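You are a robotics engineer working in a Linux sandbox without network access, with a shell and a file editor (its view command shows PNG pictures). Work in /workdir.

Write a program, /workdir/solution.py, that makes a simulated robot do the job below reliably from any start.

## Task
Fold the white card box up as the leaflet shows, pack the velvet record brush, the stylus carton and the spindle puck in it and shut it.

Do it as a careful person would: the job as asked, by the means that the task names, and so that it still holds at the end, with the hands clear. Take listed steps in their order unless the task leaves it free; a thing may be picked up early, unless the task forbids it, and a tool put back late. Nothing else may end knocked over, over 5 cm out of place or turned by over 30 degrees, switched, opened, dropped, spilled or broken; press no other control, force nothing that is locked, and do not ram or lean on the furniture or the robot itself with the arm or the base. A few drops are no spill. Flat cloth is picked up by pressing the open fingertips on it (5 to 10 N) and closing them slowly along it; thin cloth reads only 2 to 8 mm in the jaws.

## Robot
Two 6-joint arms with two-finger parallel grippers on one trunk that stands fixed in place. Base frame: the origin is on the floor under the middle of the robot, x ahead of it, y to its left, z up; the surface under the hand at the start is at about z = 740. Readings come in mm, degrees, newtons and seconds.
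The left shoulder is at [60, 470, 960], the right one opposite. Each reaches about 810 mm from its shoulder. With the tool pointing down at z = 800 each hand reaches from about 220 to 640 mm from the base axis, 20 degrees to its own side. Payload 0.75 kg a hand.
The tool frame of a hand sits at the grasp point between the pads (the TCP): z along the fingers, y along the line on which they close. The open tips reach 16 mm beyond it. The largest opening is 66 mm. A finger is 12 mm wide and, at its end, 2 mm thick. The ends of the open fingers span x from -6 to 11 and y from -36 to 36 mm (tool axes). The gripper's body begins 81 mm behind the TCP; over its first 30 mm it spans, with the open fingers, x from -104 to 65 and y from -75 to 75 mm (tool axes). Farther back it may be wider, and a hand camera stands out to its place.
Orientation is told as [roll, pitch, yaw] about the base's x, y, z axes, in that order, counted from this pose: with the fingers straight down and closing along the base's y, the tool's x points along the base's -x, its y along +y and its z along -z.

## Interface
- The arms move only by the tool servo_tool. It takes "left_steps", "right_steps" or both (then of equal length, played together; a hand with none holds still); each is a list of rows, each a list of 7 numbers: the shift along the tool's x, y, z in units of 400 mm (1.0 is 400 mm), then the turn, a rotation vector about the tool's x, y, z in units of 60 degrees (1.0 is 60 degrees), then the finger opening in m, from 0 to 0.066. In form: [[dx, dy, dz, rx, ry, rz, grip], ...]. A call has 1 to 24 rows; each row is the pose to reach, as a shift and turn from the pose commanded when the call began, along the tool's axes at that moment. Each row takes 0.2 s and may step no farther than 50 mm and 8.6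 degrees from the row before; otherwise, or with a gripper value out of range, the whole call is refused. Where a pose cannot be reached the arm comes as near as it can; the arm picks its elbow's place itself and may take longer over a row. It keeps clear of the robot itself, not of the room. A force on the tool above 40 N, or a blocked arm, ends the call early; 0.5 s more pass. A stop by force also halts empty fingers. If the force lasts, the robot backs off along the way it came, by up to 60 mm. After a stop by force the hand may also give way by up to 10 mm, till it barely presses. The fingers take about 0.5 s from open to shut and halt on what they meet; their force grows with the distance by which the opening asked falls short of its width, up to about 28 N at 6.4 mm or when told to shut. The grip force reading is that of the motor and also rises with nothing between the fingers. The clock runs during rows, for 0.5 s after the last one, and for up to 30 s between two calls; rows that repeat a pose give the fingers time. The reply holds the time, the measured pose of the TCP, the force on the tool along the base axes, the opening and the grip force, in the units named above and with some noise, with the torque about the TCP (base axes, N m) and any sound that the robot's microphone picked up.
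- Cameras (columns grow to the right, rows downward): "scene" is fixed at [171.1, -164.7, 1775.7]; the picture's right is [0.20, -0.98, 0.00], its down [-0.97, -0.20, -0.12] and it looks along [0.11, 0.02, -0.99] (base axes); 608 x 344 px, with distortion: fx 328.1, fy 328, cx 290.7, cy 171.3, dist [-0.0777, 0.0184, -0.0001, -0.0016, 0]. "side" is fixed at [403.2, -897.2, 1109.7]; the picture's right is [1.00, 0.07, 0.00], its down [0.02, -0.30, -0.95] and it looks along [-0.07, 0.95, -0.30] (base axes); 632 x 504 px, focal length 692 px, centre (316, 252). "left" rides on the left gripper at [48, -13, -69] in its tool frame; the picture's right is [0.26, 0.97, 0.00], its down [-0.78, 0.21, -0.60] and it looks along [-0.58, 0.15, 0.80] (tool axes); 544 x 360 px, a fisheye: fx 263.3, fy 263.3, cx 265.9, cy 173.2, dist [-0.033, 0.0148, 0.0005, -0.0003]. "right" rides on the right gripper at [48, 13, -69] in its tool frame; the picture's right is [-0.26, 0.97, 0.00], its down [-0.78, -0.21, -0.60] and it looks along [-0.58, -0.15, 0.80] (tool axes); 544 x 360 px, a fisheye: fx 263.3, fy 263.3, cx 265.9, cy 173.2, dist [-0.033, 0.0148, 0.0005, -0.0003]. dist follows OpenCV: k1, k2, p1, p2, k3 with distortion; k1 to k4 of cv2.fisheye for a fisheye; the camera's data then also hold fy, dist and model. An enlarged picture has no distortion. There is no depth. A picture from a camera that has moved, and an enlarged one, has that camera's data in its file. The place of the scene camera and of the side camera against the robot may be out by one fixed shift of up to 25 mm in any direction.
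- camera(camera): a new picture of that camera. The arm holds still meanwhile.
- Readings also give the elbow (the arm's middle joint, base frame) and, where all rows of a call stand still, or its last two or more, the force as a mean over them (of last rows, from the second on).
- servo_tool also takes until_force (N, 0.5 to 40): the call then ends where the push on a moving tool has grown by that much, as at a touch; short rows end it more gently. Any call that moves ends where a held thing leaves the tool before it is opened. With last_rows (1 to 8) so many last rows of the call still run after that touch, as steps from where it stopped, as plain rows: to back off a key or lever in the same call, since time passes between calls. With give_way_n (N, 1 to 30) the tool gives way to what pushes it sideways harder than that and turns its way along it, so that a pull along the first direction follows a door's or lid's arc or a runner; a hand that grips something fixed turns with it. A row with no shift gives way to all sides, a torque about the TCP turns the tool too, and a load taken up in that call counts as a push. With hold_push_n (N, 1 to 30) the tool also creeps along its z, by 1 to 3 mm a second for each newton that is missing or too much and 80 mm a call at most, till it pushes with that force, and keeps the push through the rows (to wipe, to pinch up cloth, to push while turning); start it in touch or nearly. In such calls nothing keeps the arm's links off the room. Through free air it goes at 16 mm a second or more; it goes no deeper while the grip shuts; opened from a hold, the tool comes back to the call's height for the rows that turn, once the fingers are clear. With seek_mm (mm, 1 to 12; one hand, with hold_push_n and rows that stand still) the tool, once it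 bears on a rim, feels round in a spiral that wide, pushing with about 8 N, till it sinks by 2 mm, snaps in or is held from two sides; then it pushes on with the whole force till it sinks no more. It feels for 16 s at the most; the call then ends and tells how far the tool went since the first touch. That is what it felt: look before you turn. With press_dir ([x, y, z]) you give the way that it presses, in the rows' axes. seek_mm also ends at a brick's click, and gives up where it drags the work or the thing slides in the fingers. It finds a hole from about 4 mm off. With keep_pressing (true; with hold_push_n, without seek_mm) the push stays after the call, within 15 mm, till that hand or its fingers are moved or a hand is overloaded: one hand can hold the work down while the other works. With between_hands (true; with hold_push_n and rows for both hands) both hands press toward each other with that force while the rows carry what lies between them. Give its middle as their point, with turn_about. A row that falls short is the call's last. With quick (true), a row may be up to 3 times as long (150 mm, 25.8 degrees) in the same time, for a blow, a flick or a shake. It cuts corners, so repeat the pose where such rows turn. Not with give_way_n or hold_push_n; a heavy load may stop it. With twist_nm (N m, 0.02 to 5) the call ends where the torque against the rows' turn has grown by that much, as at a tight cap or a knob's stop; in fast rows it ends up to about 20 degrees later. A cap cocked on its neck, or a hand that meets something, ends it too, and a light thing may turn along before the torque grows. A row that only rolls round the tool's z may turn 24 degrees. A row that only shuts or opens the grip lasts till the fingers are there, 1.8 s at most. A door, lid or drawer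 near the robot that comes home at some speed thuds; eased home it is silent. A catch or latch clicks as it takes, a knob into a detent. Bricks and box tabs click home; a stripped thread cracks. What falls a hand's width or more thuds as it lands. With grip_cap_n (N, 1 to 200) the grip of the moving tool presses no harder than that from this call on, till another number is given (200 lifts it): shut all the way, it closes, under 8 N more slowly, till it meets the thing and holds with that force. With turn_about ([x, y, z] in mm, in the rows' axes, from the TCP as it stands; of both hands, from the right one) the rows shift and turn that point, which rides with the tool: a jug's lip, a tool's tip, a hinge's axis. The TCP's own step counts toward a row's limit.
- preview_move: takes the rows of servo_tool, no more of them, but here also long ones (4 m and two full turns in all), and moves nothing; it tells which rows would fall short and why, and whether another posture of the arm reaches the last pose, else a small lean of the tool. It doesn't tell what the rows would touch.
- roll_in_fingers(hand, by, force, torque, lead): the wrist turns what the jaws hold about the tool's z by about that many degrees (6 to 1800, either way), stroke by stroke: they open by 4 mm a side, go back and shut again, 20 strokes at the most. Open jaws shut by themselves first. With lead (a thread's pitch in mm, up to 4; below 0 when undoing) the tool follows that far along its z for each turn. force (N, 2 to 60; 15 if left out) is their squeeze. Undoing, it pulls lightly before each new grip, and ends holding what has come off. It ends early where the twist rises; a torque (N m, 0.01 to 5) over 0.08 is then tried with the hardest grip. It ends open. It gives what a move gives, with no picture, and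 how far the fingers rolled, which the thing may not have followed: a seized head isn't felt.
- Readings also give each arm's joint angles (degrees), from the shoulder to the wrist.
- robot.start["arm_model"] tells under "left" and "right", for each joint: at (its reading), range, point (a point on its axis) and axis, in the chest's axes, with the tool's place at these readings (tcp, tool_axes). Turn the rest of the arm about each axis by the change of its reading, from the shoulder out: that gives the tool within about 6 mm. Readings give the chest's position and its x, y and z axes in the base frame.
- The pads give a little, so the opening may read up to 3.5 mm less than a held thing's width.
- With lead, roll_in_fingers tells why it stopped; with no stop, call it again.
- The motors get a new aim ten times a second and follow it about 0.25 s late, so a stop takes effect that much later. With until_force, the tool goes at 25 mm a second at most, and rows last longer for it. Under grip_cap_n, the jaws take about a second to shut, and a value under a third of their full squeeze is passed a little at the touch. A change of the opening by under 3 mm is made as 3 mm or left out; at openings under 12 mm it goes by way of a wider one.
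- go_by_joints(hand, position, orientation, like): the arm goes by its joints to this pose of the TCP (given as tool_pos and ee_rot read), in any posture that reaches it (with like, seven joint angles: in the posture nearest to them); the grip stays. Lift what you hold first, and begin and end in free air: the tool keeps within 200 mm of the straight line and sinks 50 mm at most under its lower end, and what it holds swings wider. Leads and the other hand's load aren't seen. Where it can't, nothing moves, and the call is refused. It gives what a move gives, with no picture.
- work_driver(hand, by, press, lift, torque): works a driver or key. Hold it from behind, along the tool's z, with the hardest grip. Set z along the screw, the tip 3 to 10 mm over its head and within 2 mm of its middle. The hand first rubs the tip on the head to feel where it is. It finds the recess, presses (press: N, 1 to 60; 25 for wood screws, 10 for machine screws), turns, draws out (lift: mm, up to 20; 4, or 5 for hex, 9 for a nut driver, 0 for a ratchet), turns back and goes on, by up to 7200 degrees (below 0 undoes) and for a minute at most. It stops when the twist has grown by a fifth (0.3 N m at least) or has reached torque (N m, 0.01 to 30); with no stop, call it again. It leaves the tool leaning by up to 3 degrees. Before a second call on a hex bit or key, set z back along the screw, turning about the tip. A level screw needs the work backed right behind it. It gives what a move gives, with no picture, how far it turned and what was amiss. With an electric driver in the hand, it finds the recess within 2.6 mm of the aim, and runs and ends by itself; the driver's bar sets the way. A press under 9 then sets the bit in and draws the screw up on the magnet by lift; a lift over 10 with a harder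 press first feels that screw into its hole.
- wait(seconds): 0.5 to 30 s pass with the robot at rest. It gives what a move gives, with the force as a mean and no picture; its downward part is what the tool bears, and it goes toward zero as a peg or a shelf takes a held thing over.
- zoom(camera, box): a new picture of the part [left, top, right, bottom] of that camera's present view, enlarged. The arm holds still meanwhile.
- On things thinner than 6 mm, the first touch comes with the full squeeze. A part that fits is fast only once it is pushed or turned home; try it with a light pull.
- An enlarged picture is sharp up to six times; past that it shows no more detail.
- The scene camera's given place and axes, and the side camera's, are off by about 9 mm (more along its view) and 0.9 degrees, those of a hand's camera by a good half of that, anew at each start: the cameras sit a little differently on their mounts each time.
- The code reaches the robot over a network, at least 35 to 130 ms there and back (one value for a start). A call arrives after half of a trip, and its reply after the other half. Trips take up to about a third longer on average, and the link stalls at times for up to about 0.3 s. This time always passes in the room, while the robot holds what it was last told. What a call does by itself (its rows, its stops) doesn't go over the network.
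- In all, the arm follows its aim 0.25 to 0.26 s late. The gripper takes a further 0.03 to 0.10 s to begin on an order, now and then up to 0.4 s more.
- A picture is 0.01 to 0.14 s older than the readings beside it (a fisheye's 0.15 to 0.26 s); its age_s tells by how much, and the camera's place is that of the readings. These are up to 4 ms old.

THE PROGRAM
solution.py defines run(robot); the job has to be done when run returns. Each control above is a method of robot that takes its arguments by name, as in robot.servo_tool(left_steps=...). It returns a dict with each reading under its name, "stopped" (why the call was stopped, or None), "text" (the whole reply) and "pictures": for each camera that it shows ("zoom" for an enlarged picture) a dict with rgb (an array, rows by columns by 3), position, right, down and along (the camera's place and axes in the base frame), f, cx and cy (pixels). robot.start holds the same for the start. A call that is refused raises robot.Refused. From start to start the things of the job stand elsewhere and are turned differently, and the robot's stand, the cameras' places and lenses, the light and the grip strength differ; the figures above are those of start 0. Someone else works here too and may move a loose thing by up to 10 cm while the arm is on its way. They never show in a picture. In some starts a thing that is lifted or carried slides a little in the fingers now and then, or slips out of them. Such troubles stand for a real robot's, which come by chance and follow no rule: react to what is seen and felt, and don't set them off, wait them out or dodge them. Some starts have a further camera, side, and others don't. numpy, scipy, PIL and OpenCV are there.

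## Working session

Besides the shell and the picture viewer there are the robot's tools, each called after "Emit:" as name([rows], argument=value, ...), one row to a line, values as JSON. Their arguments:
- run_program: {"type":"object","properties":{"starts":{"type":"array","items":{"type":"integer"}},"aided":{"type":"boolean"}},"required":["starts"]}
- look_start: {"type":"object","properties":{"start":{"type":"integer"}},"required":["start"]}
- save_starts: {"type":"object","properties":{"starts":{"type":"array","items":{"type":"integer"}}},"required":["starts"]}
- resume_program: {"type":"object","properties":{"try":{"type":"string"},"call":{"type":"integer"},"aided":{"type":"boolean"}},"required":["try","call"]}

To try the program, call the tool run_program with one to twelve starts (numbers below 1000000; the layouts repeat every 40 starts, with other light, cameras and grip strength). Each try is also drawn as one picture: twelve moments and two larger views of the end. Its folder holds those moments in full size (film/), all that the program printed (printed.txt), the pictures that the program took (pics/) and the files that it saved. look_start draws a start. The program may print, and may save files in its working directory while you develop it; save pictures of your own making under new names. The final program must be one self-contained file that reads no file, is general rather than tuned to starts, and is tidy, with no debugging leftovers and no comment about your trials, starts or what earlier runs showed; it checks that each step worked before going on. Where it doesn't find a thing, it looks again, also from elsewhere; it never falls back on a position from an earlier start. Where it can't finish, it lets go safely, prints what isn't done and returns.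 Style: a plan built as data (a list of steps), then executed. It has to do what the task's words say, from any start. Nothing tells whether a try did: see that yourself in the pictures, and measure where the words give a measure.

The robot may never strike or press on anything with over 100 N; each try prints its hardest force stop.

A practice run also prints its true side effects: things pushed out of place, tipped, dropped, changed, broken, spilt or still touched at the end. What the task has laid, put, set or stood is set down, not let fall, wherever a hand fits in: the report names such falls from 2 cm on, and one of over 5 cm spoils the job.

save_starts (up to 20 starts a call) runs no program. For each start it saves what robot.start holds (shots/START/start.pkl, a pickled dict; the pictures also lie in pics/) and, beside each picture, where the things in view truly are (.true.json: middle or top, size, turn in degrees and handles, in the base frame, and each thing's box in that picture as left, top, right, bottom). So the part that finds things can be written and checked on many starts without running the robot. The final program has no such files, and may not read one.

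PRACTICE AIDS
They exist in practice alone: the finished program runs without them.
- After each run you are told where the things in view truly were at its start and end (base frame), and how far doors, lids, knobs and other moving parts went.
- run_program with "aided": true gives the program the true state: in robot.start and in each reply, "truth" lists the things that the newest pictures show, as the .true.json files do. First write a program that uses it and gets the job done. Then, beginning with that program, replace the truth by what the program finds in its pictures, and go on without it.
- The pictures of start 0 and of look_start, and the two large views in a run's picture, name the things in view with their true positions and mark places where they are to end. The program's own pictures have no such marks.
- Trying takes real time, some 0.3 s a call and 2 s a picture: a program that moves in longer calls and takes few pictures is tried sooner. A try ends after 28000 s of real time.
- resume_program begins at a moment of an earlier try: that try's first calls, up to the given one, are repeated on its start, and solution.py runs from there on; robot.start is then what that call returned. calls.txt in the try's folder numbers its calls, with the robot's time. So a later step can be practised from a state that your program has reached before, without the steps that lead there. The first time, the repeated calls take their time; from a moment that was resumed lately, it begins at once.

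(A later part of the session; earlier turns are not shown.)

```bash
cd /workdir && cat src/d_*.py src/e_*.py
```

```text
# ---------------------------------------------------------------- pictures

def sample(image, pixels, outside=np.nan):
    """Values of an image at an array of pixel positions."""
    flat = np.asarray(pixels, np.float32).reshape(-1, 2)
    rows = np.resize(flat, (len(flat) // 1024 + 1, 1024, 2))
    values = cv2.remap(image, rows, None, cv2.INTER_LINEAR, borderValue=(outside,) * 4)
    return values.reshape(-1, *image.shape[2:])[:len(flat)].reshape(*pixels.shape[:-1], *image.shape[2:])


def blurred(image, sigma):
    return cv2.GaussianBlur(image, (0, 0), sigma)


def disc(size):
    return cv2.getStructuringElement(cv2.MORPH_ELLIPSE, (size, size))


class View:
    """A picture with its camera; q are the joint readings of the arm that carries the camera, if one does."""

    def __init__(self, camera, picture, q=None):
        self.camera, self.lens, self.q = camera, picture, q
        axes = np.array([picture[key] for key in ("right", "down", "along")], float).T
        self.told = Frame(np.array(picture["position"], float), Rotation.from_matrix(axes).as_matrix())
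        self.frame = self.told
        self.rgb = picture["rgb"].astype(np.float32)
        pale = blurred(np.maximum(1.5 * self.rgb[..., 2] - 0.5 * self.rgb[..., 0], 0), 0.6)
        white = np.percentile(pale, 98)
        self.pale = pale / white
        dark = (blurred(self.rgb.max(2), 1) < (0.27 + 0.17 * self.near_fingers()) * white).astype(np.uint8)
        self.hidden = cv2.dilate(cv2.morphologyEx(dark, cv2.MORPH_OPEN, disc(9)), disc(7)).astype(np.float32)
        self.behind_arms = np.zeros_like(self.hidden)
        self.slopes = {}

    def silhouette(self, bodies, margin):
        """The part of the picture that some convex bodies, given by their corners, may cover."""
        mask = np.zeros(self.rgb.shape[:2], np.uint8)
        for pixels in map(self.pixels, bodies):
            if pixels[:, 0].max() > -999:
                cv2.fillConvexPoly(mask, cv2.convexHull(pixels[pixels[:, 0] > -999].astype(np.int32)), 1)
        return cv2.dilate(mask, disc(2 * margin + 1)).astype(np.float32)

    def near_fingers(self):
        """The part of the picture in which the open fingers of the camera's own hand may lie."""
        finger = np.array([(x, WIDE / 2 + y, -back) for back in range(0, 80, 4) for y in (0, 0.2 * back, 1.3 + 0.45 * back)
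                           for x in np.linspace(-5 - 0.58 * back, 5 + 0.31 * back, 5)])
        sides = (1, -1) if self.camera in HANDS else ()
        return self.silhouette([forward(self.camera, self.q)(TIP + finger * [1, side, 1]) for side in sides], 22)

    def filled_from(self, another):
        """This view of a fixed camera, with what the arms hide taken from another where that shows it."""
        clear = self.behind_arms + another.behind_arms == 0
        toned = another.rgb * np.median(self.rgb[clear] / (another.rgb[clear] + 0.5), axis=0)
        view = View(self.camera, {**self.lens, "rgb": np.where((self.behind_arms > another.behind_arms)[..., None], toned, self.rgb)})
        view.frame, view.behind_arms = self.frame, self.behind_arms * another.behind_arms
        return view

    def pixels(self, points):
        """Where points of the base frame lie in the picture."""
        lens, local = self.lens, self.frame.local(points)
        across, depth = local[..., :2], local[..., 2:]
        radius = np.linalg.norm(across, axis=-1, keepdims=True) + 1e-9
        off_axis = np.arctan2(radius, depth)
        if lens.get("model") == "fisheye":
            flat = across / radius * off_axis * np.polyval([*lens["dist"][::-1], 1], off_axis ** 2)
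        else:
            flat = across / np.maximum(depth, 1)
            if lens.get("model"):
                k1, k2, p1, p2, k3 = lens["dist"]
                r2 = (flat ** 2).sum(-1, keepdims=True)
                flat = flat * (np.polyval([k3, k2, k1, 1], r2) + 2 * flat @ [[p2], [p1]]) + r2 * [p2, p1]
        pixels = flat * [lens["f"], lens.get("fy", lens["f"])] + [lens["cx"], lens["cy"]]
        return np.where(off_axis < 1.15, pixels, -1e3)

    def shows(self, pixels):
        """Whether the picture shows anything but the black gripper at these pixels."""
        return sample(self.hidden, pixels, 1.0) < 0.1

    def sees(self, points):
        """Whether points are hidden neither by the gripper nor by the robot's plate."""
        rise = self.frame.origin - points
        passes = [points[..., 0] + rise[..., 0] * np.clip((z - points[..., 2]) / rise[..., 2], 0, 1)
                  for z in (PLATE_BOTTOM, PLATE_TOP)]
        return self.shows(self.pixels(points)) & (np.minimum(*passes) > PLATE_FRONT + 6)

    def past_fingers(self, points):
        """Whether the lines of sight to all these points pass the open fingers of the camera's own hand."""
        if self.q is None:
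            return True
        tool, rays = forward(self.camera, self.q), unit(points - self.frame.origin) @ self.frame.axes @ self.told.axes.T
        sight = self.told.origin + np.vstack([rays * far for far in range(45, 110, 6)])
        return Aim(tool(TIP), tool.axes, WIDE).gap(sight) > 0

    def agreement(self, pixels, normals, sigma):
        """How well the picture darkens along the normals at these pixels, from -1 to 1."""
        if sigma not in self.slopes:
            smooth = blurred(np.sqrt(self.pale), sigma)
            slope = -np.dstack(np.gradient(smooth)[::-1]) * sigma
            slope /= np.linalg.norm(slope, axis=2, keepdims=True) + 0.04
            self.slopes[sigma] = (slope * (blurred(self.hidden, sigma / 2) < 0.3)[..., None]).astype(np.float32)
        along = (sample(self.slopes[sigma], pixels, 0.0) * normals).sum(-1)
        return along * abs(along)

    def nearest_edges(self, pixels, normals, window):
        """How far along each normal the nearest clear step from white to dark lies, and whether one does."""
        steps = np.arange(-window - 2, window + 2.1, 0.5)
        line = pixels[:, None] + normals[:, None] * steps[:, None]
        aside = normals[:, None, ::-1] * [1.7, -1.7]
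        profile = sum(sample(self.pale, line + aside * k) for k in (-1, 0, 1)) / 3
        drop = np.nan_to_num(profile[:, :-4] - profile[:, 4:])
        steps, rows = steps[2:-2], np.arange(len(pixels))
        best = (drop * np.exp(-0.4 * (steps / window) ** 2))[:, 1:-1].argmax(1) + 1
        for _ in range(2):
            best = np.clip(best + np.argmax([drop[rows, best + k] for k in (-1, 0, 1)], 0) - 1, 1, len(steps) - 2)
        before, peak, after = (drop[rows, best + k] for k in (-1, 0, 1))
        offset = steps[best] + 0.25 * np.clip((before - after) / np.minimum(before - 2 * peak + after, -1e-4), -1, 1)
        found = (peak >= np.maximum(before, after)) & (peak > 0.03 + 0.12 * np.nan_to_num(profile[rows, best]))
        return offset, found & self.shows(pixels + normals * offset[:, None])


class Rims:
    """Points on the rims of some panels that a view should show as steps from white to dark."""

    def __init__(self, view, box, names=PANELS):
        panel = np.concatenate([[name] * len(SOLIDS[name].rims) for name in names])
        points = np.vstack([box.panel(name)(SOLIDS[name].rims[:, :3]) for name in names])
        along = np.vstack([SOLIDS[name].rims[:, 3:6] @ box.panel(name).axes.T for name in names])
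        doubt = np.concatenate([SOLIDS[name].rims[:, 6] for name in names])
        eye = view.frame.origin
        rays, far = unit(points - eye), np.linalg.norm(points - eye, axis=1)
        aside = unit(np.cross(rays, along))
        keep = np.flatnonzero(view.sees(points) & (abs((rays * along).sum(1)) < 0.95))
        fan = rays[keep] + aside[keep] * np.array([0, -2.2, -0.9, 0.9, 2.2])[:, None, None] / view.lens["f"]
        meets, white = (a.reshape(5, -1) for a in box.strike(eye, fan.reshape(-1, 3)))
        way = 1.0 * (white[1] & white[2] & ~white[3]) - (white[4] & white[3] & ~white[2])
        clear = (way != 0) & (meets[0] > far[keep] - 2)
        keep, way = keep[clear], way[clear]
        self.panel, self.points, self.doubt = panel[keep], points[keep], doubt[keep]
        self.pixels = view.pixels(self.points)
        normals = unit(view.pixels(self.points + along[keep]) - self.pixels)[:, ::-1] * [1, -1]
        darker = view.pixels(self.points + aside[keep] * way[:, None]) - self.pixels
        self.normals = normals * np.sign((normals * darker).sum(1, keepdims=True))


def screws(axes, points):
    """Motions, as (shift of the origin, turn), of turns by one degree about axes through points."""
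    axes = np.radians(np.atleast_2d(axes))
    return np.c_[np.cross(points, axes), axes]


def slides(axes):
    return np.c_[axes, np.zeros_like(axes)]


class Tracker:
    """One Kalman filter for the errors of the joints and cameras, the place of the box and its folds."""

    SLOT = {"left": np.arange(12), "right": np.arange(12, 24), "scene": np.arange(24, 30),
            "place": np.arange(30, 33), **{name: np.array([33 + i]) for i, name in enumerate(CREASES)}}
    JITTER = np.array([0.4, 0.4, 0.4, 0.12, 0.12, 0.12])    # what the calibration leaves in each picture

    def __init__(self):
        arm = [1.2, 1.2, 1.5, 2.2, 2.2, 2.2, 3, 3, 3, 0.45, 0.45, 0.45]
        self.state = np.zeros(33 + len(CREASES))
        self.doubt = np.diag(np.r_[arm, arm, [16] * 3, [0.8] * 3, 300, 300, 90, [0.2] * len(CREASES)] ** 2)

    @property
    def box(self):
        return Box(self.state[self.SLOT["place"]], {name: self.state[self.SLOT[name][0]] for name in CREASES})

    def offsets(self, hand):
        return self.state[self.SLOT[hand][:6]]

    def expect(self, name, value, spread):
        """Forget what was known of the place or of a crease, and expect this instead."""
        slot = self.SLOT[name]
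        self.state[slot] = value
        self.doubt[slot, :] = self.doubt[:, slot] = 0
        self.doubt[slot, slot] = np.square(spread)

    def loosen(self, name, spread):
        self.doubt[self.SLOT[name], self.SLOT[name]] += np.square(spread)

    def touch(self, hand, q, offset, height):
        """Learn from a point of the tool that bears on a surface of known height."""
        position, axes, pivots, pivot_axes = chain(hand, q + self.offsets(hand))
        point, slope = position + axes @ offset, np.zeros(len(self.state))
        slope[self.SLOT[hand][:6]] = np.radians(np.cross(pivot_axes, point - pivots))[:, 2]
        gain = self.doubt @ slope / (slope @ self.doubt @ slope + 0.7 ** 2)
        self.state += gain * (height - point[2])
        self.doubt -= np.outer(gain, slope @ self.doubt)

    def aim_view(self, view, jitter=0.0):
        """Give the view its corrected camera. Returns how each of its errors would move that camera."""
        errors = self.state[self.SLOT[view.camera]]
        camera, axes, joints = view.told, np.eye(3), np.zeros((0, 6))
        if view.camera in HANDS:
            read = forward(view.camera, view.q)
            position, axes, pivots, pivot_axes = chain(view.camera, view.q + errors[:6])
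            camera = Frame(position, axes).child(read.local(camera.origin), read.axes.T @ camera.axes)
            joints = screws(pivot_axes, pivots)
        mount = errors[-6:] + jitter
        view.frame = Frame(camera.origin + axes @ mount[:3], turn(axes @ mount[3:]) @ camera.axes)
        return np.vstack([joints, slides(axes.T), screws(axes.T, view.frame.origin)])

    def hunt(self, views, reach, swing, step, names=PANELS):
        """Look for the box within a reach and a swing of its place, and expect it where it fits best."""
        box = self.box
        shifts = np.arange(-(reach // step), reach // step + 1) * step
        shifts = np.array(list(product(shifts, shifts, [0])), float)
        yaws = np.arange(-(swing // (step / 3)), swing // (step / 3) + 1) * step / 3
        score = np.zeros((len(yaws), len(shifts)))
        for view in views:
            self.aim_view(view)
            for i, yaw in enumerate(yaws):
                rims = Rims(view, box.moved(box.place + [0, 0, yaw]), names)
                if len(rims.points):
                    scale = view.lens["f"] / np.median(np.linalg.norm(rims.points - view.frame.origin, axis=1))
                    few = slice(None, None, 2)
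                    score[i] += view.agreement(view.pixels(rims.points[few] + shifts[:, None]), rims.normals[few],
                                               round(max(0.55 * step * scale, 1.2), 1)).sum(1)
        i, j = np.unravel_index(score.argmax(), score.shape)
        self.expect("place", box.place + [*shifts[j, :2], yaws[i]], [step + 2, step + 2, step / 3 + 1])

    def scan(self, views, ranges):
        """Try the angles of some creases together over their ranges, and expect those that fit best."""
        box, names = self.box, carried_by(*ranges)
        for view in views:
            self.aim_view(view)

        def folds(angles):
            """The two creases round the narrow wall top cannot be told apart, and are tried as one."""
            folds = dict(zip(ranges, angles))
            return {**folds, "inner wall": folds["wall top"]} if "wall top" in folds else folds

        def score(angles, names, cell=1):
            """How much edge the panels explain; the rims within one cell of a picture count as one."""
            total = 0.0
            for view in views:
                rims = Rims(view, box.folded(folds(angles)), names)
                _, cells, counts = np.unique((rims.pixels // cell) @ [1, 4096], return_inverse=True, return_counts=True)
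                total += ((view.agreement(rims.pixels, rims.normals, 1.5) - 0.12) / counts[cells]).sum()
            return total

        step = 2.0 if len(ranges) == 1 else 3.0
        grid = product(*(np.arange(low, high + 1, step / (1 + (name == "wall top"))) for name, (low, high) in ranges.items()))
        rivals = []
        for angles in sorted(grid, key=lambda angles: -score(angles, names)):
            if len(rivals) < 5 and all(abs(np.subtract(angles, rival)).max() > 14 for rival in rivals):
                rivals.append(angles)
        rivals.append([np.clip(box.angle[name], *limits) for name, limits in ranges.items()])
        for name, angle in folds(max(rivals, key=lambda angles: score(angles, PANELS, 8))).items():
            self.expect(name, angle, 4.0)

    def fit(self, views, windows=(7, 4, 3, 3)):
        """Fit the model to the edges in the views. Returns the rim points in view and which of them fit."""
        n, count = len(self.state), len(views)
        prior = np.r_[self.state, np.zeros(6 * count)]
        known = block_diag(np.linalg.inv(self.doubt), np.diag(np.tile(self.JITTER ** -2, count)))
        state = prior.copy()
        for window in windows:
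            box, parts = self.box, []
            for k, view in enumerate(views):
                own = n + 6 * k + np.arange(6)
                motions = self.aim_view(view, state[own])
                rims = Rims(view, box)
                offset, found = view.nearest_edges(rims.pixels, rims.normals, window)
                pull = np.stack([((view.pixels(rims.points + axis) - rims.pixels) * rims.normals).sum(1)
                                 for axis in np.eye(3)], 1)
                wrench = np.c_[pull, np.cross(rims.points, pull)]
                slope = np.zeros((len(offset), len(state)))
                slope[:, self.SLOT[view.camera]] = -wrench @ motions.T
                slope[:, own] = -wrench @ motions[-6:].T
                slope[:, self.SLOT["place"]] = wrench @ np.vstack([slides([X, Y]), screws(Z, box.frame.origin)]).T
                for name in CREASES:
                    crease, moves = box.crease(name), np.isin(rims.panel, carried_by(name))
                    slope[:, self.SLOT[name]] = wrench @ screws(-crease.axes[:, 1], crease.origin).T * moves[:, None]
                noise = np.hypot(0.4, rims.doubt * np.linalg.norm(pull, axis=1))
                parts.append((slope, offset, noise, found, rims.panel))
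            slope, offset, noise, found, panel = map(np.concatenate, zip(*parts))
            change, scale = np.zeros(len(state)), np.maximum(1.5 * noise, window / 3.5)
            for k in range(5):
                misfit = offset - slope @ change
                weight = found / (1 + (misfit / scale / (1 if k else 3)) ** 2) ** 2 / (1.6 * scale) ** 2
                total = known + slope.T @ (slope * weight[:, None])
                change = np.linalg.solve(total, slope.T @ (weight * offset) - known @ (state - prior))
            state += change
            self.state = state[:n].copy()
        self.doubt = np.linalg.inv(total)[:n, :n]
        return panel, found & (abs(misfit) < 2.5 * noise)


# ---------------------------------------------------------------- the table and the things on it

class Chart:
    """A view redrawn from above for one level: rows run along x, columns along y."""

    def __init__(self, view, low, high, level, cell):
        self.low, self.cell = np.array(low, float), cell
        x, y = np.mgrid[low[0]:high[0]:cell, low[1]:high[1]:cell]
        self.points = np.dstack([x, y, np.full_like(x, TABLE + level, float)])
        pixels = view.pixels(self.points)
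        self.rgb = sample(view.rgb, pixels, 0.0)
        self.pale = sample(view.pale, pixels, 0.0)
        self.seen = sample(view.behind_arms, pixels, 1.0) == 0

    def disc(self, size):
        return disc(int(size / self.cell) | 1)

    def value(self, image, points, outside):
        return sample(image, ((points[..., :2] - self.low) / self.cell)[..., ::-1], outside)


def gold_lettering(chart):
    _, green, blue = cv2.split(chart.rgb)
    ground = cv2.morphologyEx(chart.rgb, cv2.MORPH_OPEN, chart.disc(15))
    return (green > ground[..., 1] + 28) & (ground[..., 0] > 1.2 * ground[..., 2]) & (green > 1.08 * blue)


def green_card(chart):
    red, green, blue = cv2.split(chart.rgb)
    return (green > 1.1 * red + 4) & (green > 1.1 * blue + 4)


def red_plastic(chart):
    red, green, blue = cv2.split(chart.rgb)
    return (red - 2 * green + blue > 0.28 * red + 10) & (red > 1.25 * blue)


@dataclass(eq=False)
class Item:
    """A thing to be packed. It is known by a coloured mark of some length and width at some height."""
    name: str
    size: tuple
    mark: callable
    mark_size: tuple
    squeeze: float
    berth: tuple                    # its place (x, y, yaw) in the box
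    place: np.ndarray = None        # its place on the table
    level: float = 0.0              # of what it stands on

    @property
    def round(self):
        return self.size[0] == self.size[1]

    @property
    def top(self):
        return np.r_[self.place[:2], TABLE + self.level + self.size[2]]

    def outline(self, place=None, room=(0, 0)):
        """Points round its foot, with some room added along and across it."""
        half = np.array(self.size[:2]) / 2 + room
        ring = unit(np.c_[cosd(np.arange(0, 360, 15)), sind(np.arange(0, 360, 15))])
        ring = ring if self.round and max(room) <= 0 else ring / abs(ring).max(1, keepdims=True)
        return on_table(*(self.place if place is None else place))(np.c_[ring * half, np.zeros(len(ring))])

    def gap(self, another, place=None):
        """How far it lies, or would lie at some place, from another item."""
        points = on_table(*another.place).local(self.outline(place))[:, :2]
        return (abs(points) - np.array(another.size[:2]) / 2).max(1).min()

    def find(self, view, room, middle, reach, lift=0.0):
        """Its place (x, y, yaw) as the view shows it on the table within a reach of some middle, or None."""
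        length, width, height = self.mark_size
        chart = Chart(view, np.subtract(middle[:2], reach), np.add(middle[:2], reach), height + lift, 1.0)
        chart.rgb = blurred(chart.rgb, 0.8)
        on_top = room.edge_gap(chart.points + 30 * X) > min(-15, room.edge_gap(np.asarray(middle)) - 60)
        mask = self.mark(chart) & on_top & (room.leaflet_gap(chart.points) > 0)
        mask = cv2.morphologyEx(mask.astype(np.uint8), cv2.MORPH_CLOSE, chart.disc(7))
        best, least = None, 1.0
        for contour in cv2.findContours(mask, cv2.RETR_EXTERNAL, cv2.CHAIN_APPROX_NONE)[0]:
            spot, sides, angle = cv2.minAreaRect(contour[..., ::-1])
            misfit = np.hypot((max(sides) - length) / 17, (min(sides) - width) / 15)
            filled = cv2.contourArea(cv2.convexHull(contour)) / (sides[0] * sides[1] + 1)
            place = np.r_[chart.low + spot, 0 if self.round else wrap(angle + 90 * (sides[1] > sides[0]), 180)]
            whole = abs(contour - reach).max() < reach - 8 and view.past_fingers(self.outline(place, (-4, -4)) + Z * (height + lift))
            if misfit < least and filled > 0.6 and whole:
                best, least = place, misfit
        return best


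def make_items():
    return [Item("velvet record brush", (90, 30, 20), gold_lettering, (62, 8, 20), 10, (0, 20, 0)),
            Item("stylus carton", (52, 38, 18), green_card, (54, 40, 9), 6, (-30, -36, 90)),
            Item("spindle puck", (38, 38, 17), red_plastic, (40, 39, 9), 10, (30, -36, 90))]


class Room:
    """The table's near and right edges and the leaflet that stands on it, as a view from above shows them."""

    LEAFLET_LEAN = 0.5              # how far the leaflet falls back for each mm of height

    def __init__(self, view, box):
        chart = self.chart = Chart(view, (150, -600), (900, 650), 0, 3.0)
        x, y = chart.points[:, 0, 0], chart.points[0, :, 1]
        rays = unit(chart.points - view.frame.origin).reshape(-1, 3)
        blank = np.isfinite(box.strike(view.frame.origin, rays)[0]).reshape(chart.seen.shape)
        free = cv2.erode((chart.seen & ~blank).astype(np.uint8), chart.disc(22)) > 0
        tone = blurred(np.log(chart.rgb + 10), 1.0)

        def edge(axis, along, start, band):
            """The first long straight line across the table from a start on down an axis, or where the view ends."""
            change = np.ma.array(abs(np.gradient(tone, axis=axis)).max(2), mask=~(free & band))
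            lines = (np.ma.median(change, axis=1 - axis).filled(1) > 0.022) | (change.count(1 - axis) < 15)
            return along[lines & (along < start)].max(initial=along[0])

        self.right = edge(1, y, min(box.place[1] - 250, -150), (abs(x - 480) < 180)[:, None])
        self.near = edge(0, x, 400, ((y > self.right + 20) & (y < 400))[None, :])
        table = np.median(chart.pale[(abs(x - 470) < 130)[:, None] & (y > self.right) & (y < 0) & free])
        paper = (chart.pale > (table + 0.75) / 2) & free & (x > 440)[:, None] & (y > self.right + 30)
        paper = cv2.morphologyEx(paper.astype(np.uint8), cv2.MORPH_CLOSE, chart.disc(15))
        paper = cv2.morphologyEx(paper, cv2.MORPH_OPEN, chart.disc(45))
        for contour in cv2.findContours(paper, cv2.RETR_EXTERNAL, cv2.CHAIN_APPROX_SIMPLE)[0]:
            ahead = contour[:, 0, 1] < contour[:, 0, 1].min() + 170 / chart.cell
            cv2.fillConvexPoly(paper, cv2.convexHull(contour[ahead]), 1)
        paper = np.maximum.accumulate(paper, axis=0)
        outside, inside = (cv2.distanceTransform(mask, cv2.DIST_L2, 5) for mask in (1 - paper, paper))
        self.gap = np.minimum(outside - inside, 300) * chart.cell

    def leaflet_gap(self, points):
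        """How far points lie from the leaflet."""
        return self.chart.value(self.gap, points - (points[..., 2:] - TABLE) * self.LEAFLET_LEAN * X, 300.0)

    def edge_gap(self, points):
        """How far points lie inside the table's edges."""
        return np.minimum(points[..., 0] - self.near, points[..., 1] - self.right)
```

```bash
cd /workdir && cat src/f_*.py src/g_*.py
```

```text
# ---------------------------------------------------------------- looking and moving about

HOME = {"left": Aim(np.array([330.0, 430, 990]), DOWN, WIDE), "right": Aim(np.array([330.0, -430, 990]), DOWN, WIDE)}
CAMERA = {"left": Frame(np.array([48.0, -13, -69]), unit([-0.52, 0.13, 0.85])),
          "right": Frame(np.array([48.0, 13, -69]), unit([-0.52, -0.13, 0.85]))}
# searches for the box, as passes of (reach, swing, step)
IN_PLACE, NEAR_BY, FAR_OFF = [(0, 0, 1)], [(18, 6, 3)], [(120, 24, 8), (12, 5, 3)]
ANYWHERE, ANY_WAY_ROUND = [(260, 56, 10), (16, 6, 4)], [(260, 180, 12), (16, 6, 4)]
# windows, in pixels, within which a camera that is not yet calibrated may show an edge
ROUGH, ROUGHER = (12, 7, 4, 3, 3), (36, 24, 15, 9, 5, 3, 3)


def other(hand):
    return HANDS[hand == "left"]


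def fingertip(point, axes, span=0.0):
    """The fingers with their lowest corner at a point."""
    return Aim(point, axes, span, corner=float(np.clip(-axes[2, 0] * 30, -1, 1)))


def leaning(hand, point, lean):
    """A turn that leans a tool at this point back toward its shoulder."""
    return turn(np.cross(unit((point - SHOULDER[hand]) * [1, 1, 0]), Z) * lean)


def gaze(hand, target, axes, distance):
    """The aim from which the hand's camera has the target between its open fingers."""
    return Aim(target - axes @ (CAMERA[hand].origin + CAMERA[hand].axes * distance - TIP), axes, WIDE)


def lookout(hand, box):
    """Where a hand that has nothing else to do watches the box from."""
    frame = on_table(*np.clip(box.place, (330, -30, 0), (410, 110, 0)))
    if hand == "right":
        return Aim(frame(0, -270, 150), Rz(90) @ DOWN, WIDE)
    return Aim(frame(0, 310, 245), Rz(-90) @ DOWN, WIDE)


def apart(place, another):
    """By how much two places differ, at about a hand's breadth from their middle."""
    return np.linalg.norm((np.asarray(place) - another) * [1, 1, 1.5])


class Job:
    """The robot with all that it has found out."""

    def __init__(self, robot):
        self.robot = robot
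        self.arms = Arms(robot)
        self.tracker = Tracker()
        self.items = make_items()
        self.room = None
        self.calibrated = set()
        self.locked = set()             # creases that the front wall holds fast
        self.bends = Counter()          # how often each crease has been bent as far as the fingers take it

    @property
    def box(self):
        return self.tracker.box

    def enough(self, crease, angle):
        """The angle at which a crease counts as folded: a little less once further bending has not helped."""
        return angle - 2 * np.clip(self.bends[crease] - 1, 0, 2)

    def trust(self, tracker):
        self.tracker = tracker
        for hand in HANDS:
            self.arms[hand].offsets = tracker.offsets(hand)

    def shoot(self, camera):
        picture = self.robot.camera(camera=camera)["pictures"][camera]
        view = View(camera, picture, self.arms[camera].q if camera in HANDS else None)
        self.tracker.aim_view(view)
        if camera not in HANDS:
            view.behind_arms = view.silhouette([body for hand in HANDS for body in self.arms[hand].bodies()], 6)
        return view

    def overview(self):
        """The table as the scene camera shows it; each arm swings aside for a picture of what it hides."""
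        self.go_home()
        view = self.shoot("scene")
        for hand in HANDS:
            self.travel(hand, replace(HOME[hand], point=HOME[hand].point * [0.9, 0.15, 1]))
            view = view.filled_from(self.shoot("scene"))
            self.travel(hand, HOME[hand])
        return view

    def match(self, views, ranges, searches, windows=(7, 4, 3, 3)):
        """Fit the box to the views, after ever wider searches for its place. Returns whether it fits.

        Each of the ranges names creases that have moved, with the least and the most that their angles may be.
        """
        moved = carried_by(*(name for group in ranges for name in group))
        for search in searches:
            trial = deepcopy(self.tracker)
            for name in CREASES:
                trial.loosen(name, 1.5 * (abs(self.box.angle[name]) > 4 and name not in self.locked))
            for reach, swing, step in search:
                trial.hunt(views, reach, swing, step, [name for name in PANELS if name not in moved])
            for group in ranges:
                trial.scan(views, group)
            panel, fits = trial.fit(views, windows)
            if fits.sum() >= 45 and fits.mean() > 0.7 and all((fits[panel == name] - 0.45).sum() > -4 for name in moved):
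                self.trust(trial)
                return True
        return False

    def look(self, *hands, ranges=(), held=False):
        """Find the box, and the angles of some creases within their ranges, with the hands' cameras."""
        views = [self.shoot(hand) for hand in hands]
        if not self.match(views, ranges, [IN_PLACE] * held + [NEAR_BY, FAR_OFF]):
            raise Trouble("the box is not seen where it should be")
        return views

    def watch(self, *hands):
        for hand in hands:
            self.travel(hand, lookout(hand, self.box))

    def look_again(self, ranges=()):
        """Find the box from the lookouts, if need be after a search of the whole table."""
        self.watch(*HANDS)
        with suppress(Trouble):
            return self.look(*HANDS, ranges=ranges)
        self.match([self.overview()], ranges, [FAR_OFF, ANYWHERE, ANY_WAY_ROUND])
        self.watch(*HANDS)
        return self.look(*HANDS, ranges=ranges)

    def obstacles(self, but=None):
        """Points on the box and on the things that lie about."""
        tops = [item.outline() + Z * (item.level + item.size[2])
                for item in self.items if item is not but and item.place is not None]
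        return np.vstack([self.box.rims(), *tops])

    def leeway(self, hand, hull, wrist):
        """How far a hand stays within its reach, off the robot and off the leaflet; also for many poses at once."""
        plate = np.maximum(hull[..., 0] - PLATE_FRONT, hull[..., 2] - PLATE_TOP) - 25
        pillar = np.linalg.norm((hull - SHOULDER[hand])[..., :2], axis=-1) - 150
        return np.minimum(reach_to_spare(hand, wrist), np.min([plate, pillar, self.room.leaflet_gap(hull) - 8], axis=0).min(-1))

    def possible(self, hand, aim, spare=0.0):
        if self.leeway(hand, aim.hull, aim.wrist) < spare or aim.hull[2:, 2].min() < TABLE + 20:
            return False
        q = self.arms[hand].solve(aim)
        return q is not None and q[4] > 12

    def travel(self, hand, aim):
        """Go up, across and down to an aim in free air, no higher than what stands in the way asks for."""
        arm = self.arms[hand]
        if arm.adrift and arm.tool(TIP)[2] > TABLE + 75:
            self.arms.anchor(hand)
        start = arm.aim.seen_as(aim)
        if np.linalg.norm(start.point - aim.point) + np.linalg.norm(turn_of(start.axes.T @ aim.axes)) < 1:
            return
        obstacles = self.obstacles() if self.room else np.zeros((0, 3))

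        def clear(q):
            tool = forward(hand, q + arm.offsets)
            pose = Aim(tool(TIP), tool.axes, aim.span)
            return (pose.hull[:, 2].min() > TABLE + 30 and pose.gap(obstacles) > 10
                    and (not self.room or self.leeway(hand, pose.hull, pose.wrist) > -8))

        for height in TABLE + np.array([40, 80, 120, 160, 210, 260]):
            up, over = arm.lifted(arm.aim, height), arm.lifted(aim, height)
            across = arm.sweep(up, over)
            if all(clear(q) for q, _ in across):
                down = arm.line([aim], 25, 6, over) if np.linalg.norm(over.point - aim.point) > 1 else []
                return self.arms.fly(hand, arm.line([up], 25, 6) + across + down)
        raise Trouble(f"the {hand} hand finds no way to {aim.point.round()}")

    def go_home(self):
        for hand in HANDS:
            self.travel(hand, HOME[hand])

    def hover(self, hand, aim, height=95.0):
        """Go high over an aim, and open the fingers so that the camera sees past them."""
        self.travel(hand, self.arms[hand].lifted(Aim(aim.tool(TIP), aim.axes, WIDE), TABLE + height))

    def approach(self, hand, aim, *watchers, height=95.0):
        """Go over an aim, and make sure that the box has stayed where it was."""
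        before, start = self.box.place, self.arms[hand].tool.origin
        self.hover(hand, aim, height)
        if np.linalg.norm(self.arms[hand].tool.origin - start) > 45:
            self.look(hand, *watchers)
        if apart(before, self.box.place) > 15:
            raise Trouble("the box has been moved")

    def press(self, hand, aim, force, flat=True):
        """Come straight down on the aim and press there; flat: on card that lies on the table."""
        arms, arm = self.arms, self.arms[hand]
        self.travel(hand, aim.moved(6 * Z))
        arms.settle(hand)
        arms.move(hand, aim, aim.moved(0, push=-force * Z), step=3)
        if abs(arm.now(aim).point[2] - aim.point[2]) > 5:
            raise Trouble(f"the {hand} hand has not come down on what it should press")
        if flat:
            self.tracker.touch(hand, arm.q, aim.offset, aim.point[2])
            self.trust(self.tracker)
        arm.adopt()

    def let_go(self, *hands, shifts=(25 * Z,)):
        """Ease the push of the hands and take them away."""
        eased = {hand: self.arms[hand].aim.moved(0, push=np.zeros(3)) for hand in hands}
        self.arms.move_both({hand: [aim, *map(aim.moved, shifts)] for hand, aim in eased.items()}, 15)
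        for hand in hands:
            self.arms[hand].bias[:] = 0

    def withdraw(self, hand):
        """Whatever a hand was at: open fingers let go and rise, shut ones are drawn back first."""
        arm = self.arms[hand]
        arm.bias[:] = 0
        now = arm.now()
        if now.point[2] < TABLE + 140:
            if now.span < 3:
                aims = [now, arm.lifted(now.moved(-30 * now.axes[:, 2]), 0)]
            else:
                lower = now.seen_as(replace(now, finger=-np.clip(10 * now.axes[2, 1], -1, 1)))
                aims = [replace(lower, span=min(now.span + 12, WIDE))] * 3
            with suppress(Trouble):
                self.arms.move(hand, *aims, arm.lifted(aims[-1], TABLE + 100), step=12, grip_cap_n=200)

    def recover(self):
        for hand in sorted(HANDS, key=lambda hand: -self.arms[hand].aim.push[2]):
            self.withdraw(hand)


# ---------------------------------------------------------------- steps, and the first of them

class Step:
    """A step of the plan. It is tried until done() holds, with the box where the hands can take up its poses()."""

    title = ""
    station = None      # where the box lies best for it
    ranges = ()         # the creases that it moves, with the angles at which a try that breaks off may leave them

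    def poses(self, box):
        """The poses, as (hand, aim), that the step takes up round a box."""
        return []

    def done(self, job):
        raise NotImplementedError

    def do(self, job):
        raise NotImplementedError


class Survey(Step):
    title = "find the blank, the table's edges and the leaflet"

    def done(self, job):
        return job.room is not None

    def hand_finds(self, job, hand):
        job.travel(hand, gaze(hand, job.box.frame.origin, Rz(90 if hand == "right" else -90) @ DOWN, 400))
        view = job.shoot(hand)
        job.go_home()
        return job.match([view], (), [ANYWHERE, ANY_WAY_ROUND], ROUGHER)

    def do(self, job):
        view = job.overview()
        job.tracker.expect("place", (380, 110, 0), (300, 300, 90))
        if not (job.match([view], (), [ANYWHERE, ANY_WAY_ROUND], ROUGH) or any(self.hand_finds(job, hand) for hand in HANDS)):
            raise Trouble("the blank is not seen")
        job.tracker.expect("scene", 0, [16] * 3 + [0.8] * 3)
        job.tracker.loosen("place", (22, 22, 1.5))
        job.tracker.aim_view(view)
        job.room = Room(view, job.box)


@dataclass
class Calibrate(Step):
    """Learn the errors of an arm's joints and of its camera from varied views of the flat blank."""
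    hand: str

    @property
    def title(self):
        return f"calibrate the {self.hand} hand"

    def done(self, job):
        return self.hand in job.calibrated

    def options(self, job):
        hand, side, leans = self.hand, 1 if self.hand == "left" else -1, (-30, 0, 30)
        for y, yaw, rx, ry, far in product(30 + side * np.array([0, 130, 260]), range(-135, 136, 45), leans, leans, (250, 330, 430)):
            aim = gaze(hand, job.box.frame(0, y, 0), turn([rx, ry, 0]) @ Rz(yaw) @ DOWN, far)
            steep = (aim.axes @ CAMERA[hand].axes)[2] < -0.6
            free = (aim.hull.min(0) > [PLATE_FRONT + 40, -np.inf, TABLE + 85]).all() and aim.point[1] * side > -150
            if steep and free and job.possible(hand, aim, 20):
                yield job.arms[hand].solve(aim) * [2, 2, 2, 1, 1, 0.4], far, aim

    def do(self, job):
        hand, options, tried, good = self.hand, list(self.options(job)), [], 0

        def worth(option):
            posture, far, aim = option
            if not tried:
                return -abs(far - 330) - 400 * (1 + aim.axes[2, 2]) - 0.3 * np.linalg.norm(aim.point - HOME[hand].point)
            return min(np.linalg.norm(posture - old) for old in tried) - 0.2 * far

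        job.go_home()
        while good < 6 and len(tried) < min(10, len(options)):
            posture, _, aim = max(options, key=worth)
            tried.append(posture)
            with suppress(Trouble):
                job.travel(hand, aim)
                good += job.match([job.shoot(hand)], (), [[], [(120, 18, 8)]], ROUGHER if good < 3 else ROUGH)
        job.go_home()
        if good < 3:
            raise Trouble(f"the {hand} hand's camera does not make out the blank")
        job.calibrated.add(hand)


# ---------------------------------------------------------------- carrying the things

def take_stock(job):
    """Chart the table and find what things the scene camera shows."""
    view = job.overview()
    if job.match([view], (), [[], FAR_OFF], ROUGH) and max(job.box.angle.values()) < 4:
        job.room = Room(view, job.box)
    for item in job.items:
        notice(job, item, view, (440, -170), 380)


def notice(job, item, view, middle, reach):
    """Take the place of an item from a view, if that shows it."""
    place = item.find(view, job.room, middle, reach)
    if place is None:
        return False
    item.level = CARD * (abs(job.box.frame.local(on_table(*place).origin)[:2]) < 80).all()
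    if item.level:
        finer = item.find(view, job.room, place, 60, item.level)
        place = place if finer is None else finer
    if item.place is not None:
        place[2] = item.place[2] + wrap(place[2] - item.place[2], 180)
    item.place = place
    return True


def spot(job, item):
    """Find an item anywhere: with the scene camera, or else with the right hand's from several places."""
    item.place = None
    take_stock(job)
    for x, y in [(420, -200), (330, -300), (520, -260), (330, -80), (520, -40), job.box.place[:2]]:
        views = (gaze("right", np.array([x, y, TABLE]), Rz(yaw) @ DOWN, 330) for yaw in (45, 0, 90, -45, 135))
        aim = next((aim for aim in views if job.possible("right", aim, 10)), None)
        if item.place is None and aim:
            job.travel("right", aim)
            notice(job, item, job.shoot("right"), (x, y), 200)
    if item.place is None:
        raise Trouble(f"the {item.name} is not seen")


def sight(job, item, aim):
    """Find an item with the right hand drawn back from an aim at it. Returns whether it lies where it was expected."""
    before = item.place
    job.hover("right", aim.moved(aim.axes @ [10, 0, -80]), 75)
    view = job.shoot("right")
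    if not (notice(job, item, view, before, 70) or notice(job, item, view, before, 170)):
        spot(job, item)
    return apart(before, item.place) < 12


@dataclass
class Grip:
    """How the right hand holds an item: turned against its length, rolled across the fingers, pitched along them."""
    item: Item
    turned: float
    roll: float
    pitch: float

    @property
    def width(self):
        return self.item.size[self.turned % 180 == 0] / cosd(self.roll)

    def aim(self, place, level, play=0.0, **rest):
        span = min(self.width + play, WIDE)
        point = np.array([*place[:2], TABLE + level + (3.5 if self.roll else 5) + span * abs(sind(self.roll)) / 2])
        return replace(fingertip(point, Rz(place[2] + self.turned) @ Rx(self.roll) @ Ry(self.pitch) @ DOWN, span), **rest)

    def fits(self, job, place, level, play, obstacles):
        aim = self.aim(place, level, play)
        return job.possible("right", aim) and aim.gap(obstacles[obstacles[:, 2] > aim.point[2] - 1]) > 3

    def way(self, target, level, obstacles):
        """Aims that carry the item to above a target, no higher than what stands in the way asks for."""
        item = self.item
        places = np.linspace(item.place, target, int(apart(item.place, target) / 15) + 2)
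        near = np.linalg.norm(places[:, None, :2] - obstacles[:, :2], axis=2) < np.hypot(*item.size[:2]) / 2 + 22
        heights = np.where(near, obstacles[:, 2] - TABLE, max(item.level, level)).max(1) + 10
        heights = np.maximum.accumulate([max(heights[i:] - 22 * np.arange(len(heights) - i)) for i in range(len(heights))])
        return [self.aim(place, height, grip=0) for place, height in zip(places, heights)]


def grips(item, upright):
    """The ways to hold an item, the best first; upright: only those with which the hand fits into the box."""
    turns = range(0, 360, 45 if item.round else 180 if upright or item.size[0] > 54 else 90)
    rolls = (0,) if upright or item.round else (0, 8, -8, 15, -15)
    ways = [Grip(item, *way) for way in product(turns, rolls, range(-40, 41, 8))]
    return sorted(ways, key=lambda grip: 3 * abs(grip.roll) + abs(grip.pitch) + grip.width / 2)


def handy(job, item, place, spare):
    """Whether the item, lying at this place, can easily be taken for packing."""
    return any(abs(grip.pitch) <= 16 and job.possible("right", grip.aim(place, 0, 20), spare) for grip in grips(item, True))


def choose_grip(job, item, targets, level, upright):
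    """The best grip that takes the item from its place to one of the targets, with that target."""
    obstacles, symmetry = job.obstacles(item), 45 if item.round else 180
    for grip in grips(item, upright):
        if not grip.fits(job, item.place, item.level, 20, obstacles):
            continue
        for x, y, yaw in targets:
            turning = sorted(wrap(yaw - item.place[2] + np.arange(0, 360, symmetry)), key=abs)
            for target in (np.array([x, y, item.place[2] + by]) for by in turning if abs(by) < 140):
                if grip.fits(job, target, level, 10, obstacles):
                    way = grip.way(target, level, obstacles)
                    if all(job.possible("right", aim, -4) for aim in way):
                        if abs(np.diff([job.arms["right"].solve(aim) for aim in way], axis=0)).max() < 30:
                            return grip, target
    raise NoGrip(f"no grip takes the {item.name} to where it should go")


def pick_up(job, item, targets, level, upright):
    """Close the right hand on an item that is to go to one of the targets. Returns the grip and the target."""
    arms, arm = job.arms, job.arms["right"]
    if item.place is None:
        spot(job, item)
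    for _ in range(4):
        grip, target = choose_grip(job, item, targets, level, upright)
        if sight(job, item, grip.aim(item.place, item.level)):
            break
    else:
        raise Trouble(f"the {item.name} does not stay where it was seen")
    aim = grip.aim(item.place, item.level, 20)
    job.travel("right", aim.moved(22 * Z))
    arms.settle("right")
    arms.move("right", aim, step=7)
    if arm.now(aim).point[2] > aim.point[2] + 5:
        raise Trouble(f"a finger has come down on the {item.name}")
    arms.move("right", grip.aim(item.place, item.level, grip=0), rest=8, grip_cap_n=item.squeeze)
    if not -6 < arm.opening - grip.width < 4:
        raise Trouble(f"the fingers have missed the {item.name}")
    return grip, target


def set_down(job, grip, target, level):
    """Lower the held item on to its target, let it go and see where it has come to lie."""
    item, arms = grip.item, job.arms
    arms.move("right", grip.aim(target, level + 8, grip=0), step=15, carrying=True)
    arms.move("right", grip.aim(target, level - 1, grip=0), step=4)
    free = grip.aim(target, level, 10)
    arms.move("right", free, rest=2, grip_cap_n=200)
    item.place, item.level = target, level
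    arms.move("right", arms["right"].lifted(free, TABLE + 80), step=15)
    sight(job, item, grip.aim(target, level))


def move_item(job, item, targets, level=0.0):
    """Carry an item to the first of the targets that will do; those at a level above the table are in the box."""
    box = job.box
    grip, target = pick_up(job, item, targets, level, upright=level > 0)
    way = grip.way(target, level, job.obstacles(item))
    if level:
        job.watch("left")
    job.arms.move("right", *way, step=16, carrying=True)
    if level and not (job.match([job.shoot("left")], (), [NEAR_BY, FAR_OFF]) and apart(box.place, job.box.place) < 7):
        job.arms.move("right", *way[::-1], step=16, carrying=True)
        set_down(job, grip, item.place, item.level)
        raise Trouble("the box has been moved")
    set_down(job, grip, target, level)


def drag(job, item, goal):
    """Press on top of an item and draw it some way toward a goal, past what else lies there."""
    obstacles, way = job.obstacles(item), np.r_[goal[:2] - item.place[:2], 0]

    def clearance(shift):
        return min(np.linalg.norm(item.outline(item.place + shift)[:, None, :2] - obstacles[:, :2], axis=2).min(), 15)

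    shift = max((Rz(by) @ unit(way) * min(np.linalg.norm(way), 60) for by in (0, 25, -25, 50, -50)), key=clearance)
    for lean, side, heading in product(range(0, 61, 6), (0, 90, -90, 45, -45), range(0, 360, 15)):
        aim = fingertip(item.top, Rz(heading) @ Ry(-lean) @ Rz(side) @ DOWN)
        if all(job.possible("right", end, 3) and end.gap(obstacles) > 3 for end in (aim, aim.moved(shift))):
            break
    else:
        raise Trouble(f"the {item.name} is out of reach")
    if sight(job, item, aim):
        job.press("right", replace(aim, point=item.top), item.squeeze, flat=False)
        held = job.arms["right"].aim
        job.arms.move("right", held.moved(shift, push=held.push + 0.4 * item.squeeze * unit(shift)), step=6, rest=2)
        job.let_go("right")
        item.place = item.place + shift
        sight(job, item, aim.moved(shift))
```

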